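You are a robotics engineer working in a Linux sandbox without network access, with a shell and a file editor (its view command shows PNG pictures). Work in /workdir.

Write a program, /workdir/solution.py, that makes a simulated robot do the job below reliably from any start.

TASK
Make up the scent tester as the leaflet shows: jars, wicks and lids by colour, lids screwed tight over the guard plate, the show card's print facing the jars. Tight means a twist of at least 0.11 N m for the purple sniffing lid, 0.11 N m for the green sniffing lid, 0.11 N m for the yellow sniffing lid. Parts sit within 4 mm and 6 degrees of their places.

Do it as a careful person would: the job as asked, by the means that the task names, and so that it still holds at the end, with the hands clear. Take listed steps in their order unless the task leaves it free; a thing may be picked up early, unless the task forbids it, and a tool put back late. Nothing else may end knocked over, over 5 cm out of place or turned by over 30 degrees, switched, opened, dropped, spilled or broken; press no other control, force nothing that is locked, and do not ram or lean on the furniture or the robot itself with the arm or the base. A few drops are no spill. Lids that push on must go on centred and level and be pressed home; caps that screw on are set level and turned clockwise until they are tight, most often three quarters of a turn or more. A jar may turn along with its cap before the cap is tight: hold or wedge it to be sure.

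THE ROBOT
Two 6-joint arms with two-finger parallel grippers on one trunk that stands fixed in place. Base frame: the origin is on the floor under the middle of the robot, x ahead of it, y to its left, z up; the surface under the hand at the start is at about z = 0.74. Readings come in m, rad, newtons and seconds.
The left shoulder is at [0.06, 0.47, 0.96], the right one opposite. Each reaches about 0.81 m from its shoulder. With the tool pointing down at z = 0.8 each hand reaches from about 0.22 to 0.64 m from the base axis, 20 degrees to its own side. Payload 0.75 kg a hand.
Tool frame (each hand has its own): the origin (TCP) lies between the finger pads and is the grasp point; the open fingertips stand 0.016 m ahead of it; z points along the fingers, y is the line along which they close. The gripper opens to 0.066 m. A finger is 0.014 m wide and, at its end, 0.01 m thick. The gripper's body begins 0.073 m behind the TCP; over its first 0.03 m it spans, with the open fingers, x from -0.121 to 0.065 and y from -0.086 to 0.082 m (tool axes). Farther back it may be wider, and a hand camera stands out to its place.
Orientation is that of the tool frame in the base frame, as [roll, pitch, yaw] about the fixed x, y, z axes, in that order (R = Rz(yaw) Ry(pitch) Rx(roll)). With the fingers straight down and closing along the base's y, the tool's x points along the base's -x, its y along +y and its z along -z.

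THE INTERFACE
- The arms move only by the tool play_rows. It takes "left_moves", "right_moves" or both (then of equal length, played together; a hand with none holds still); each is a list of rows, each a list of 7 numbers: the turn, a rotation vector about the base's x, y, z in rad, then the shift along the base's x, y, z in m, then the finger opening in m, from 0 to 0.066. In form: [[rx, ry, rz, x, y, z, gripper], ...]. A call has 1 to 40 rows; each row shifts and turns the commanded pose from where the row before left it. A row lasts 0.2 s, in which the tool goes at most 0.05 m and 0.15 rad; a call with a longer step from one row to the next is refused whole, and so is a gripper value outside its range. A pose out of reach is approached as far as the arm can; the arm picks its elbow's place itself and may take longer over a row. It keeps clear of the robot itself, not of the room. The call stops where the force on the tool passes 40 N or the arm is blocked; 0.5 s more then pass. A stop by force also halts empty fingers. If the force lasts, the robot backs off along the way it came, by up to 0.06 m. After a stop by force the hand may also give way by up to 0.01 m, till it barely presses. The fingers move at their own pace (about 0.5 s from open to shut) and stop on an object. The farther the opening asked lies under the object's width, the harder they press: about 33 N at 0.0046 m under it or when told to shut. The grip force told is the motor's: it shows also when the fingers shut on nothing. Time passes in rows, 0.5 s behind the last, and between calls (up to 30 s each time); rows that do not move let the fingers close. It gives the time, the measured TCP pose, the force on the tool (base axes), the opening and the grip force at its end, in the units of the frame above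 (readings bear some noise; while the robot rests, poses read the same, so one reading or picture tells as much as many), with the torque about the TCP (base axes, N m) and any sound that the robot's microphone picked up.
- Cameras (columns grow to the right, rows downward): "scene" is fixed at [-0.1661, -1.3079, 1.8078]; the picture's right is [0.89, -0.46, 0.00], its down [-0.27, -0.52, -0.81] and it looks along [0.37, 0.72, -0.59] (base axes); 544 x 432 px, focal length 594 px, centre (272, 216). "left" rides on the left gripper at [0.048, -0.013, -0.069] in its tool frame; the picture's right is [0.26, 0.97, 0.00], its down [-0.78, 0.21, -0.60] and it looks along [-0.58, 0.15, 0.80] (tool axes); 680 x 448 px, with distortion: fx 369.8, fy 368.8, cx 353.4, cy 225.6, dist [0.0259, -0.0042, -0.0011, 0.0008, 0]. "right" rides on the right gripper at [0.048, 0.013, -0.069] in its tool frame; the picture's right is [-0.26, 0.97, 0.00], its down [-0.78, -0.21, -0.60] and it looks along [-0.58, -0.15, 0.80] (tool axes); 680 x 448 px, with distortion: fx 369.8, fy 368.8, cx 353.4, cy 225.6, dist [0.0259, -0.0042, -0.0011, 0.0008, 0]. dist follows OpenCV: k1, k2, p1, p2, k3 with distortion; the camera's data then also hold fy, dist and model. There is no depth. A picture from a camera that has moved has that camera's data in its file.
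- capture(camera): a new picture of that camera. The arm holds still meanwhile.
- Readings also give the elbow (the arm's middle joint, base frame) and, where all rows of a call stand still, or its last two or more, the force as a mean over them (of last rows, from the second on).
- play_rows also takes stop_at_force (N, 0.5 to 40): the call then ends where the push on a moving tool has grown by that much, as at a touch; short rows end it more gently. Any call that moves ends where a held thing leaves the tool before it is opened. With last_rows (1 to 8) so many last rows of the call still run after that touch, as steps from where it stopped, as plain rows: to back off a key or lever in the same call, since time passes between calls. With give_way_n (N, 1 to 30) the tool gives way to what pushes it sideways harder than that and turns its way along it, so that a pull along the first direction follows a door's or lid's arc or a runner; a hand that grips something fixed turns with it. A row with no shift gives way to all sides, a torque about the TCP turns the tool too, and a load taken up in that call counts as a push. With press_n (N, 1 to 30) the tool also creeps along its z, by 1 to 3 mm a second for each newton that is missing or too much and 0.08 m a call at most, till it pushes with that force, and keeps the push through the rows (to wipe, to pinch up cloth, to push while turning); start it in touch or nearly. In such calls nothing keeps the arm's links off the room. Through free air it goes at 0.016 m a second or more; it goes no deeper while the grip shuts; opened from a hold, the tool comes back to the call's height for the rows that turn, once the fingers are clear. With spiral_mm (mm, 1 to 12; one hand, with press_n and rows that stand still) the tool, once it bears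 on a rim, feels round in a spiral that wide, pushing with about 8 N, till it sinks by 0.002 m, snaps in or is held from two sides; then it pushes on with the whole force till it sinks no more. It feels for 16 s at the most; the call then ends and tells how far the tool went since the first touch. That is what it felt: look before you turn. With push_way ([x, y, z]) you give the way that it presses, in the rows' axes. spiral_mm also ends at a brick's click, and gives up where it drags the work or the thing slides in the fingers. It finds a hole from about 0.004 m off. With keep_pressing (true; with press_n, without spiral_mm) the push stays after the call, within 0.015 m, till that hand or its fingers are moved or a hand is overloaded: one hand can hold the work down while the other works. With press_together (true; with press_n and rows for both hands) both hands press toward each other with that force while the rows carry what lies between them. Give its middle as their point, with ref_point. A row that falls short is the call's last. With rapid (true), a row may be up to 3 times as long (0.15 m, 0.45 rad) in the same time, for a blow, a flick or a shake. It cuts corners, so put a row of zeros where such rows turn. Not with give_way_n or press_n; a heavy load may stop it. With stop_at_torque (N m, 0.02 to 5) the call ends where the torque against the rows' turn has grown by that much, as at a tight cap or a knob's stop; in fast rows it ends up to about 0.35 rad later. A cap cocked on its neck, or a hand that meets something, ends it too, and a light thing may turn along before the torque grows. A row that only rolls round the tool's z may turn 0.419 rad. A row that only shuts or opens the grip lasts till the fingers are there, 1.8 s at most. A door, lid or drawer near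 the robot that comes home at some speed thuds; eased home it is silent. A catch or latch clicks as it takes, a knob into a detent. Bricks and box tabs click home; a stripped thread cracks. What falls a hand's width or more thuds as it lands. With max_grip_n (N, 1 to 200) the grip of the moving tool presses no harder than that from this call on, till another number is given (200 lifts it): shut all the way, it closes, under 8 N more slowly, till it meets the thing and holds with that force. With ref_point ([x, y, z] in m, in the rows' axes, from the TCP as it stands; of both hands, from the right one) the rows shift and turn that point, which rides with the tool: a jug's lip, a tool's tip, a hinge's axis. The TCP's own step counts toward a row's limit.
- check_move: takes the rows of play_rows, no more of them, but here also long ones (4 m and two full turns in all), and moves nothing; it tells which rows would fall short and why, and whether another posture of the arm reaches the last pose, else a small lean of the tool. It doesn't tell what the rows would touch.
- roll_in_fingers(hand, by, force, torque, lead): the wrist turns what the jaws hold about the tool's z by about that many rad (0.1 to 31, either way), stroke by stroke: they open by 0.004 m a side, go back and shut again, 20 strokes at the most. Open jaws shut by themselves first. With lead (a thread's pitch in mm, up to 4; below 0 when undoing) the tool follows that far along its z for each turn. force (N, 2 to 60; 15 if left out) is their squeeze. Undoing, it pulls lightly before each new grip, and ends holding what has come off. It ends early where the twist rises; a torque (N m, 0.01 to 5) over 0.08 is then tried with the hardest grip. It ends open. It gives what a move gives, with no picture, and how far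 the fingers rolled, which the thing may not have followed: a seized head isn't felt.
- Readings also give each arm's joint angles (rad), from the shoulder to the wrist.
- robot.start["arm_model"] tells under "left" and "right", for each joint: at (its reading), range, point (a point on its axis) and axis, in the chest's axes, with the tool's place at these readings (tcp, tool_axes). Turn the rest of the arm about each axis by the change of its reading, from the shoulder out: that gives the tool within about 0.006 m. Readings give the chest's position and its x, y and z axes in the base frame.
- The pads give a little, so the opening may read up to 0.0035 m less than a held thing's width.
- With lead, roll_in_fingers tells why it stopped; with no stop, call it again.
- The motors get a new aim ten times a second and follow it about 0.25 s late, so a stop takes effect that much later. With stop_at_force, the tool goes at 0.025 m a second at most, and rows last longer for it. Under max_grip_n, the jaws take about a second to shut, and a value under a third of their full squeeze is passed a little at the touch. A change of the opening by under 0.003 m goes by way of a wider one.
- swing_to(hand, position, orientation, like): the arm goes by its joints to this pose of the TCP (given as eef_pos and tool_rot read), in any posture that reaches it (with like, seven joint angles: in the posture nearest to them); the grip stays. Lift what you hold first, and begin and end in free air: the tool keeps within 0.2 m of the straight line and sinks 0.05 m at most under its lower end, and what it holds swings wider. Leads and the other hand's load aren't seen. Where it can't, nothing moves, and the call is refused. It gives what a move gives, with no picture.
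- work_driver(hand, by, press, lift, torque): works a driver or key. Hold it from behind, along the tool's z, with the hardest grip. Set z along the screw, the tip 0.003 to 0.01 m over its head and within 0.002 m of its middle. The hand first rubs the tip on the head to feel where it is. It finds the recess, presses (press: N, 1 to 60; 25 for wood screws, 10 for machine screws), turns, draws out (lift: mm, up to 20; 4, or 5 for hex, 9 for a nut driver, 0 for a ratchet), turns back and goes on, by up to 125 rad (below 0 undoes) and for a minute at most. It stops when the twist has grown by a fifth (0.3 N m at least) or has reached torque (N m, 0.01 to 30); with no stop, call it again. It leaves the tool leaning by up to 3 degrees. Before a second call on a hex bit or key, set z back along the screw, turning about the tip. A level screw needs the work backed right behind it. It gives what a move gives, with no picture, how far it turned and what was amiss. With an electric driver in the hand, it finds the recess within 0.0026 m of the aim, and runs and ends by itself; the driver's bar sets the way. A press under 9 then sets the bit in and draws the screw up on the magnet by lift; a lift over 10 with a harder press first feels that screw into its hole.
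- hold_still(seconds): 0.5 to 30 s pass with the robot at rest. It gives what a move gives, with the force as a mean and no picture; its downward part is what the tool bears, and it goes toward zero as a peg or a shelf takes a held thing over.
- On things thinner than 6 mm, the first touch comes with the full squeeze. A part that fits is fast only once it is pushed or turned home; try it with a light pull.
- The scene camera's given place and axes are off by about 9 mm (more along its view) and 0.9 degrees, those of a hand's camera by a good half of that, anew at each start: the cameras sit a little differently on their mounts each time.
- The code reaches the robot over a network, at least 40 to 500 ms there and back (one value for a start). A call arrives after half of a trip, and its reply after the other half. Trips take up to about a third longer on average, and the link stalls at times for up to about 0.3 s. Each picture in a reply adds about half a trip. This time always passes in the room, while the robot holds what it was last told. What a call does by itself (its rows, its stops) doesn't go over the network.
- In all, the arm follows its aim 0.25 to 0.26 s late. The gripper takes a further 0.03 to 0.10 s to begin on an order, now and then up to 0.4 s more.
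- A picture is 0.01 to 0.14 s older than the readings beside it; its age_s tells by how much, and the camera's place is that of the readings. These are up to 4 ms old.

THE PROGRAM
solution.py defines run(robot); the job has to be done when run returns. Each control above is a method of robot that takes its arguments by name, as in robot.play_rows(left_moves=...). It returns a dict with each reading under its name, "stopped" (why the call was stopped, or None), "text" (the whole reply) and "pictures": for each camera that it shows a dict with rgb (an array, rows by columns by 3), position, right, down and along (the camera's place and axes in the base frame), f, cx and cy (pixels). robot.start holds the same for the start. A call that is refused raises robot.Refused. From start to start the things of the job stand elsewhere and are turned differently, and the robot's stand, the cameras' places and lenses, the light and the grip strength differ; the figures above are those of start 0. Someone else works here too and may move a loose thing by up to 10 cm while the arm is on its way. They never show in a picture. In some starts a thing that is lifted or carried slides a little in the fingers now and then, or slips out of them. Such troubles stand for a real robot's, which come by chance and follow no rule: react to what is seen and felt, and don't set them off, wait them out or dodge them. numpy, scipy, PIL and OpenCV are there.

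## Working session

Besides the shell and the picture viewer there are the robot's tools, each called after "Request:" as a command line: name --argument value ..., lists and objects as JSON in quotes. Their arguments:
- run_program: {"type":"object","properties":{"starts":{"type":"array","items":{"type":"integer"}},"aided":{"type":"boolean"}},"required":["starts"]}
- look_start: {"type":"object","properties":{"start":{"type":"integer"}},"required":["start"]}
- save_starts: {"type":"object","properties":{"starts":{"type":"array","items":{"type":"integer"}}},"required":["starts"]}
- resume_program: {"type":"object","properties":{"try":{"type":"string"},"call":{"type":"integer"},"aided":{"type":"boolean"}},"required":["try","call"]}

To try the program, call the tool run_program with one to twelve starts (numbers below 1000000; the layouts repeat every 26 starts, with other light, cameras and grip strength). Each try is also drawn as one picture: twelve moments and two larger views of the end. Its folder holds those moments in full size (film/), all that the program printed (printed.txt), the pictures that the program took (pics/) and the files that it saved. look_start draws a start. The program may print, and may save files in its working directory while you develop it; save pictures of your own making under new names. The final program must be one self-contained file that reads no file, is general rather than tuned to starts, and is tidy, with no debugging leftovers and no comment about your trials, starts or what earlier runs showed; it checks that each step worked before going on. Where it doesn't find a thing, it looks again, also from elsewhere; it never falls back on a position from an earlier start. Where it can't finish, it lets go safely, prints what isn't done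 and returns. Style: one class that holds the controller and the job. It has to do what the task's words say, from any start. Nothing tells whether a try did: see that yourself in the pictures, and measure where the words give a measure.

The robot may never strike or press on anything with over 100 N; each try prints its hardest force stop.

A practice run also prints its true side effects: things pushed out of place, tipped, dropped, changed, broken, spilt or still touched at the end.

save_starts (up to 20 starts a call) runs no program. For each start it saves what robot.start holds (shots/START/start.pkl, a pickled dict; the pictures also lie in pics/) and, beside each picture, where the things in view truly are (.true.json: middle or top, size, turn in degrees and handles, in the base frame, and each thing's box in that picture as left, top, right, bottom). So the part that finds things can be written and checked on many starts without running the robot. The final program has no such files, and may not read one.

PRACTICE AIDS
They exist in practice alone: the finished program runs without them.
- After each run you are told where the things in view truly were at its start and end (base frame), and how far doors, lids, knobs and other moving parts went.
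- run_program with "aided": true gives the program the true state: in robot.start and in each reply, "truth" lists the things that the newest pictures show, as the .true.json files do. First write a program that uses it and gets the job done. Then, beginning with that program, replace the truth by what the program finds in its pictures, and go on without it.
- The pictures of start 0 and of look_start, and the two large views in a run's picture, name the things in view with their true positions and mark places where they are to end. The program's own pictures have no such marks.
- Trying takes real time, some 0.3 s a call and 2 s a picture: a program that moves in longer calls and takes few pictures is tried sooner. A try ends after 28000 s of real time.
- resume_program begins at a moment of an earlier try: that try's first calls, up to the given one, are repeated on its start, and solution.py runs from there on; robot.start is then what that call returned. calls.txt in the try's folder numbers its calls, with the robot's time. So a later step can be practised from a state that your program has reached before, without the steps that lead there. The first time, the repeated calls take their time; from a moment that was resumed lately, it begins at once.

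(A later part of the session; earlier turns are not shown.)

View /tmp/d.png

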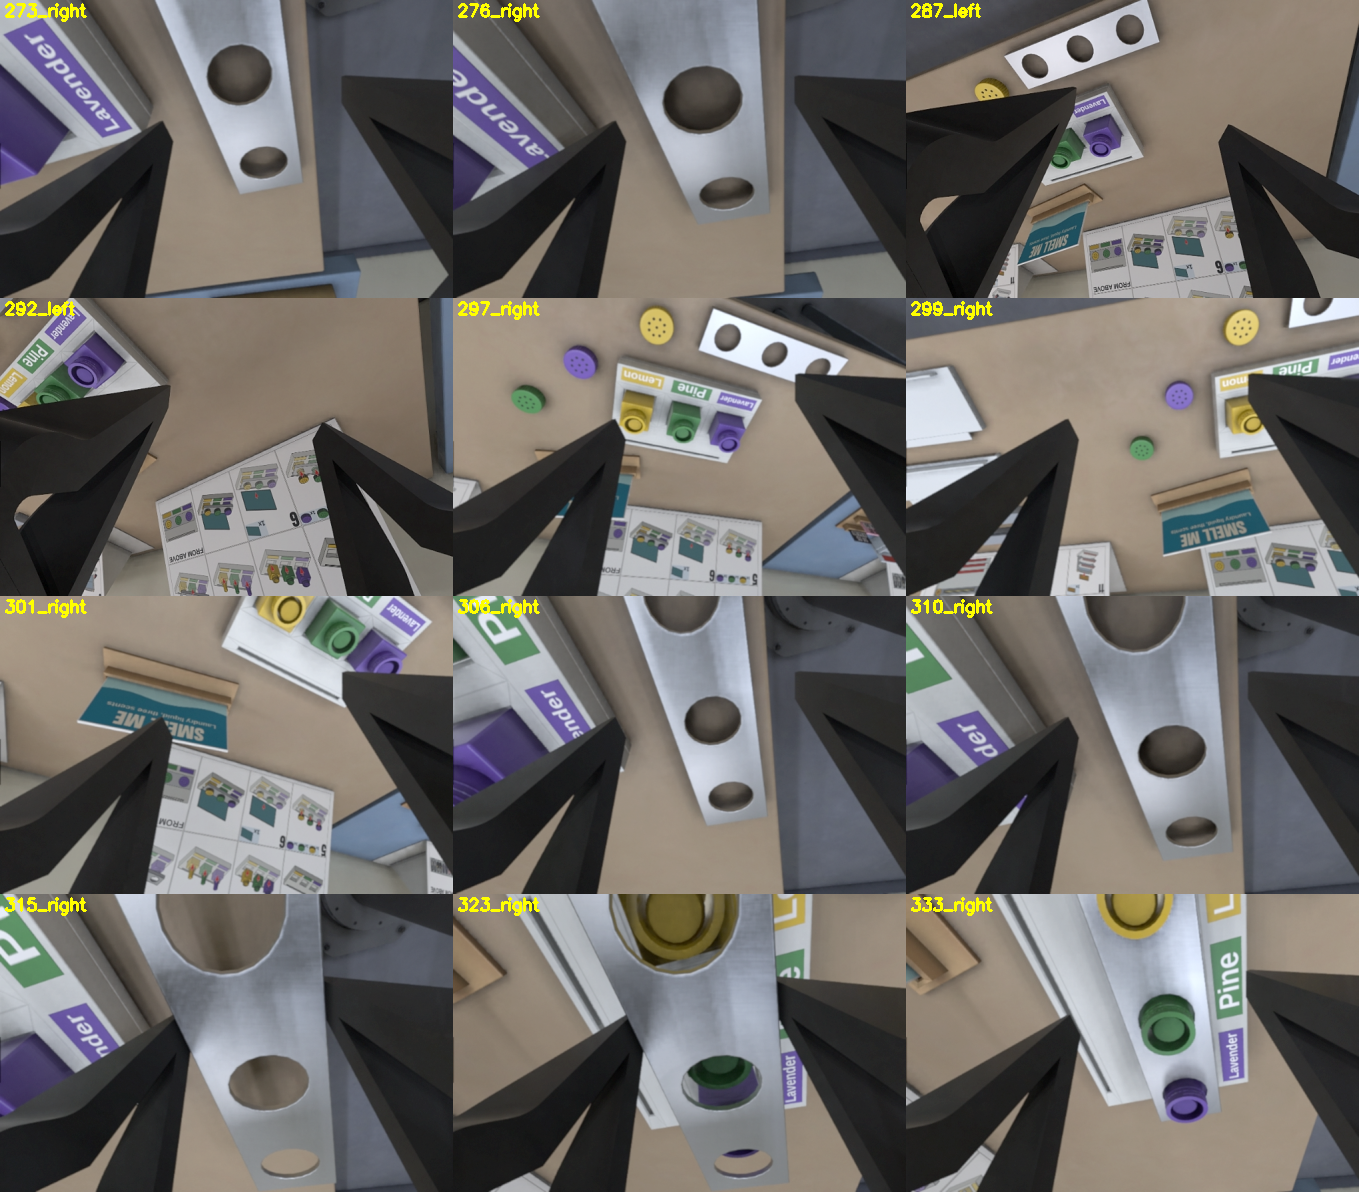

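```bash
cat > /tmp/wk2.py <<'E'
import glob,cv2,numpy as np
S={799995:(224,252),799996:(245,271),800000:(287,311),800002:(276,322),800005:(275,298),800006:(285,310),800007:(265,292),800009:(214,239)}
ims=[]
for s,ids in S.items():
    for i in ids:
        f=glob.glob('/workdir/runs/064_start%d/pics/%03d_*.png'%(s,i))[0]
        im=cv2.resize(cv2.imread(f),(380,250),interpolation=cv2.INTER_AREA); im=(255*(im/255)**.8).astype(np.uint8)
        cv2.putText(im,'%d/%d'%(s,i),(4,240),0,.55,(0,255,255),2); ims.append(im)
cv2.imwrite('/tmp/e.png',np.vstack([np.hstack(ims[i:i+4]) for i in range(0,16,4)]))
E
python3 /tmp/wk2.py; cd /workdir; cmp solution.py dev/final_063.py && cmp solution.py runs/064_start800009/solution.py && echo same
```

```text
same
```

View /tmp/e.png

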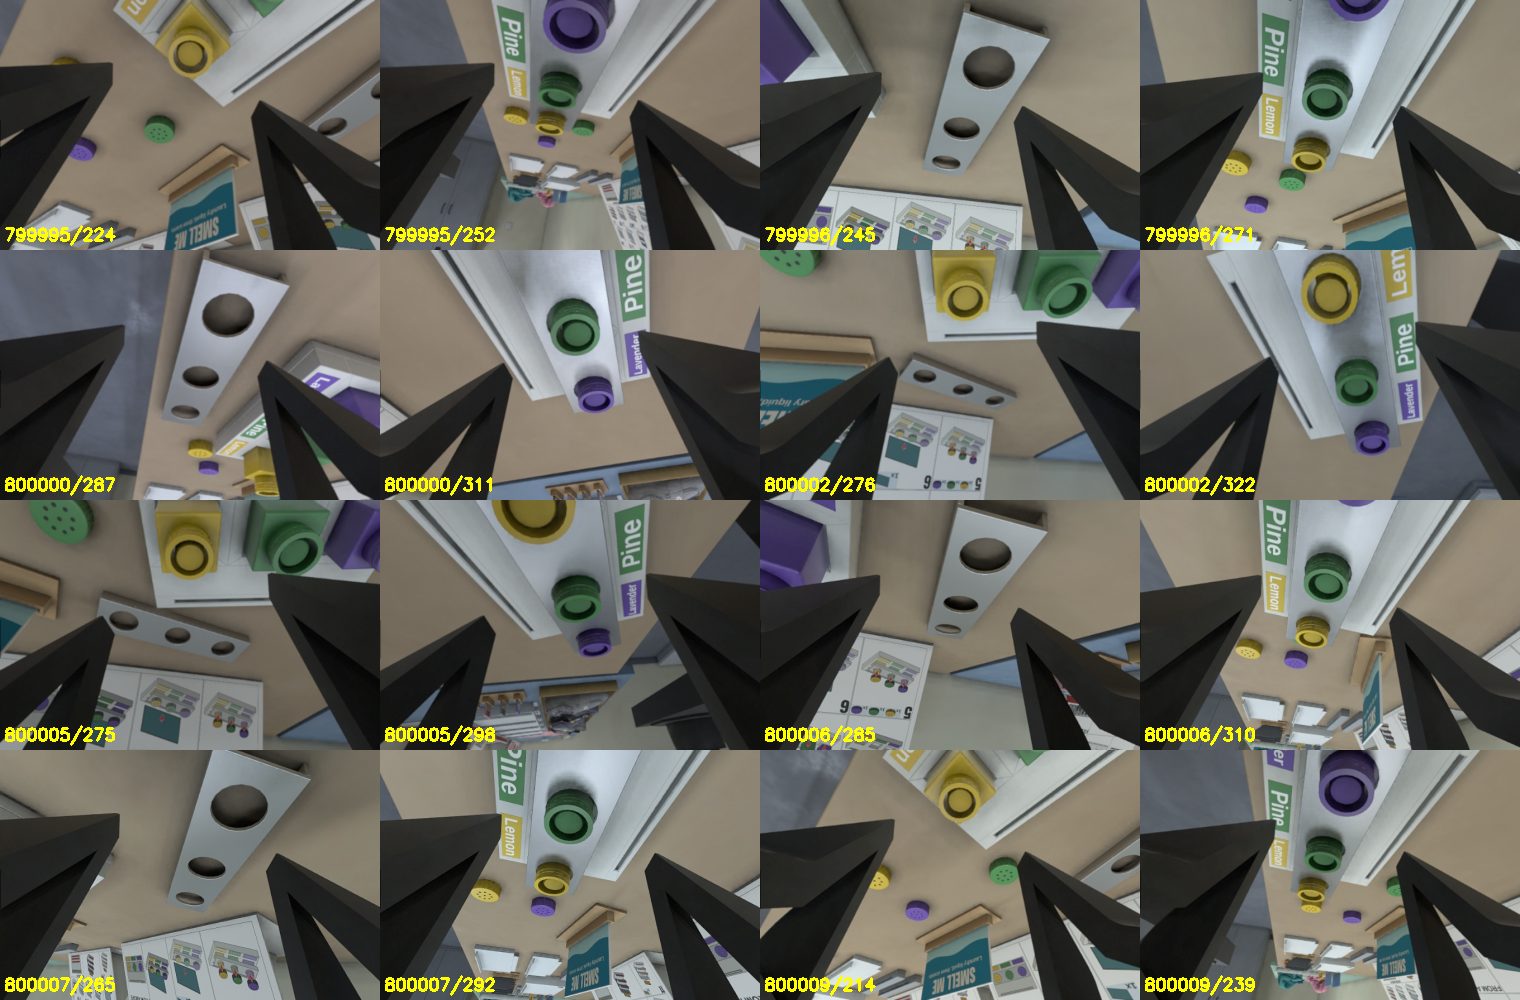

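```bash
cat > /tmp/wk3.py <<'E'
import glob,cv2,numpy as np,os
S={800000:(266,299,302),800006:(295,298,302),800007:(275,277,279)}
ims=[]
for s,ids in S.items():
    for i in ids:
        f=glob.glob('/workdir/runs/064_start%d/pics/%03d_*.png'%(s,i))[0]
        im=cv2.resize(cv2.imread(f),(440,290),interpolation=cv2.INTER_AREA); im=(255*(im/255)**.8).astype(np.uint8)
        cv2.putText(im,'%d/%d'%(s,i),(4,280),0,.55,(0,255,255),2); ims.append(im)
cv2.imwrite('/tmp/f.png',np.vstack([np.hstack(ims[i:i+3]) for i in range(0,9,3)]))
E
python3 /tmp/wk3.py
```

```text
(no output)
```

View /tmp/f.png

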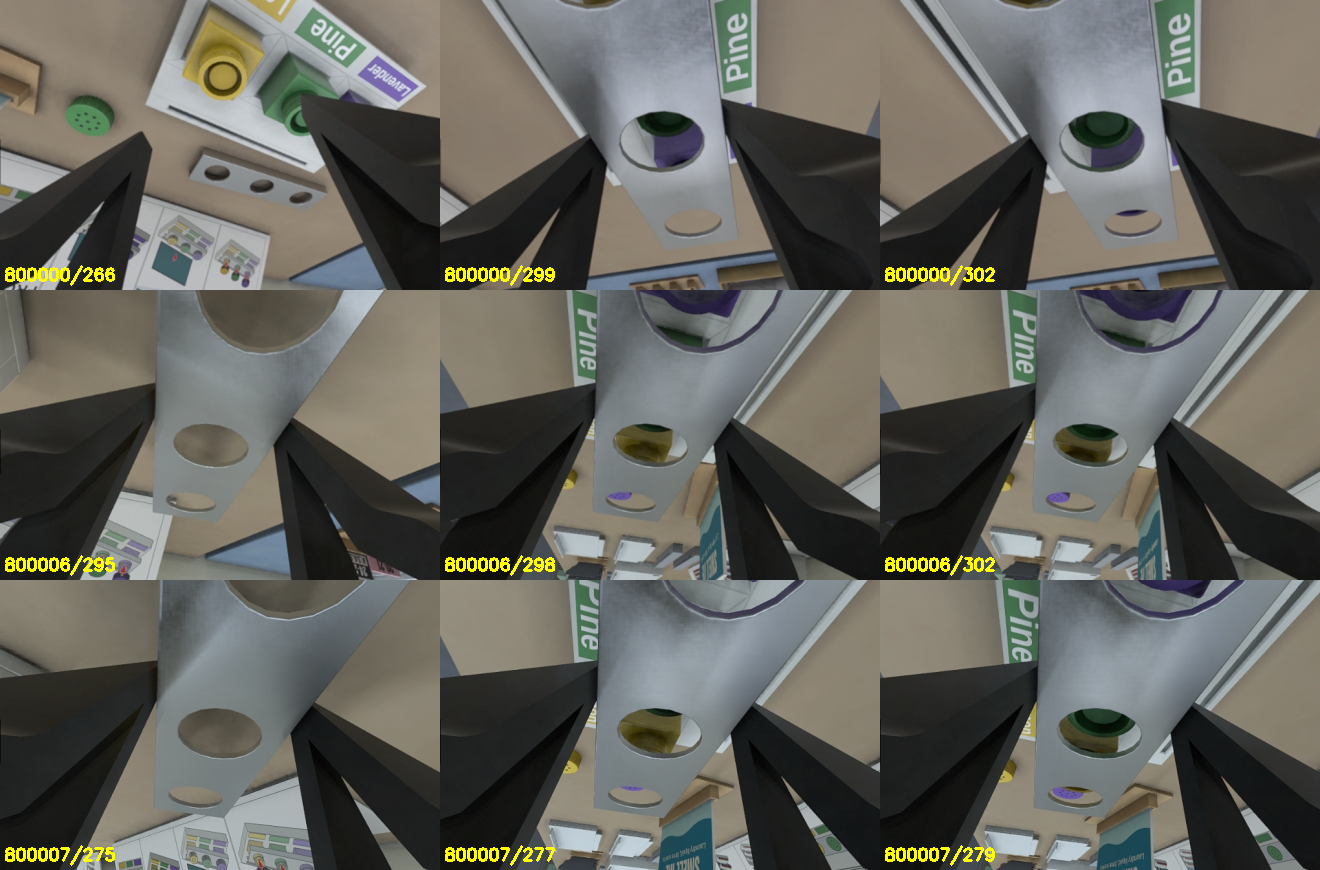

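```bash
cat > /tmp/wk4.py <<'E'
import glob,cv2,numpy as np,os
ims=[]
for s in (800006,800007):
    F=sorted(glob.glob('/workdir/runs/064_start%d/pics/*.png'%s))
    F=[f for f in F if 170<=int(os.path.basename(f)[:3])<=240][:16]
    F+= [F[-1]]*(16-len(F))
    for f in F[:15]:
        im=cv2.resize(cv2.imread(f),(300,198),interpolation=cv2.INTER_AREA); im=(255*(im/255)**.7).astype(np.uint8)
        cv2.putText(im,'%d/%s'%(s,os.path.basename(f)[:3]),(4,190),0,.5,(0,255,255),2); ims.append(im)
cv2.imwrite('/tmp/g.png',np.vstack([np.hstack(ims[i:i+5]) for i in range(0,30,5)]))
E
python3 /tmp/wk4.py
```

```text
(no output)
```

View /tmp/g.png

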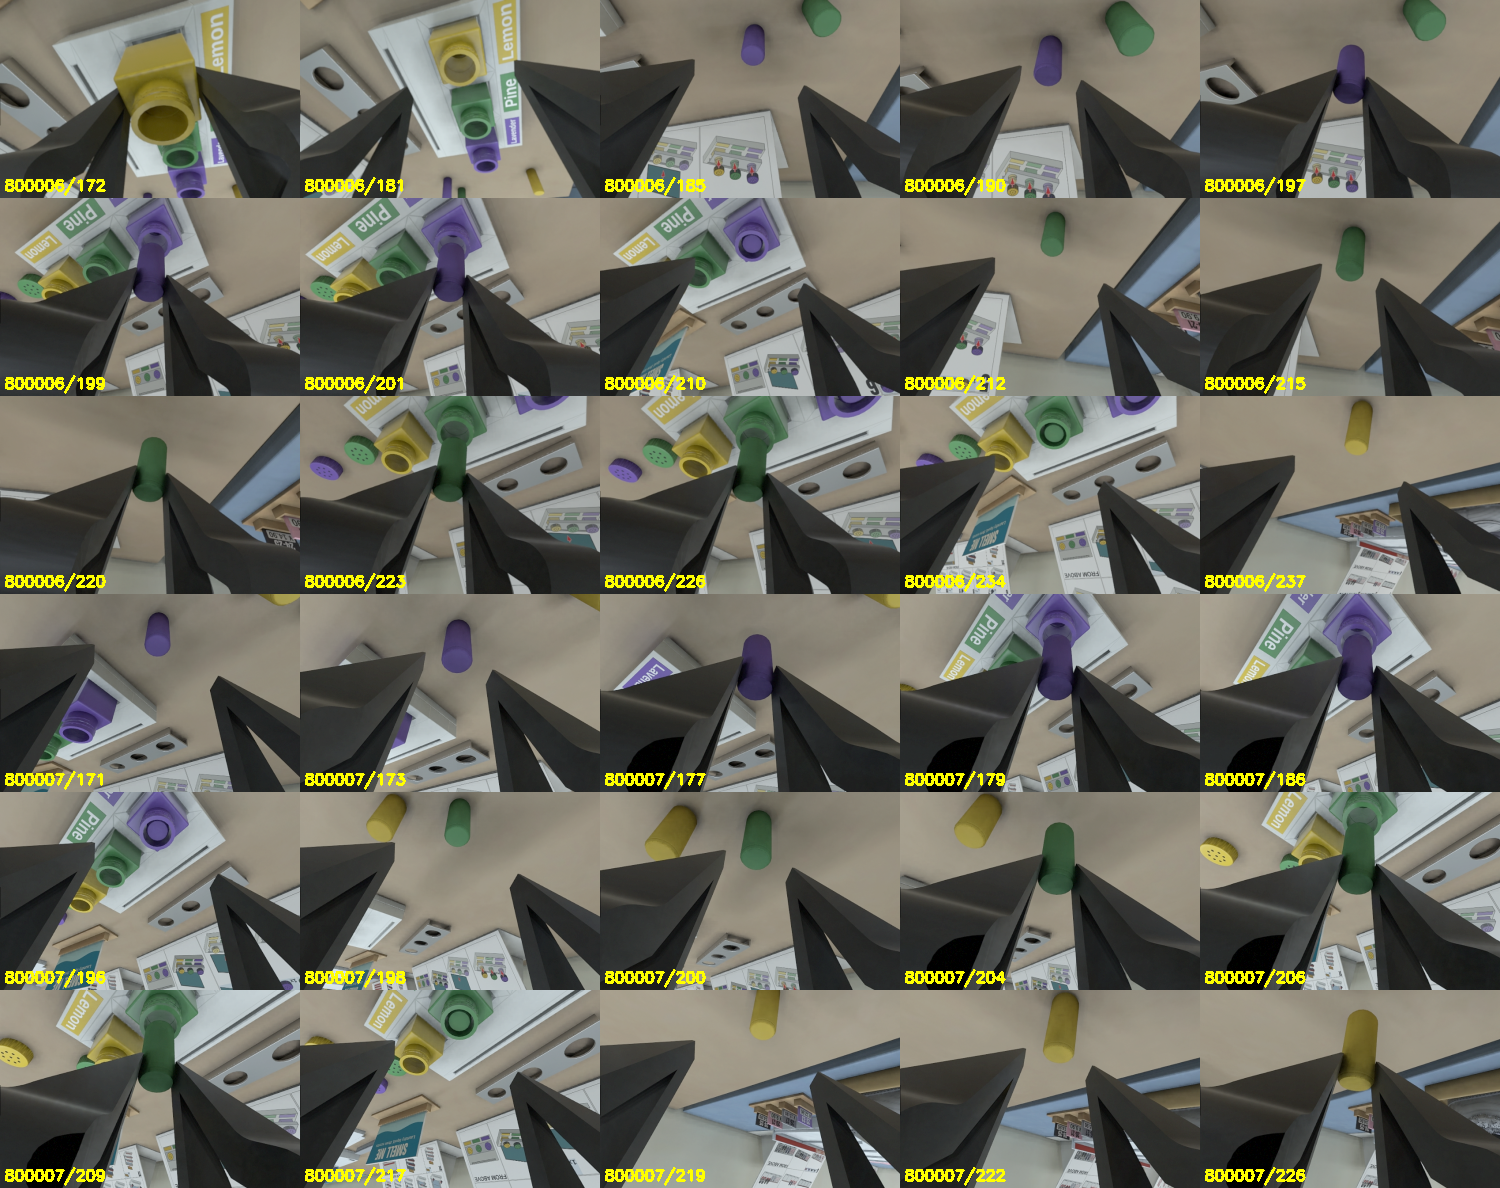

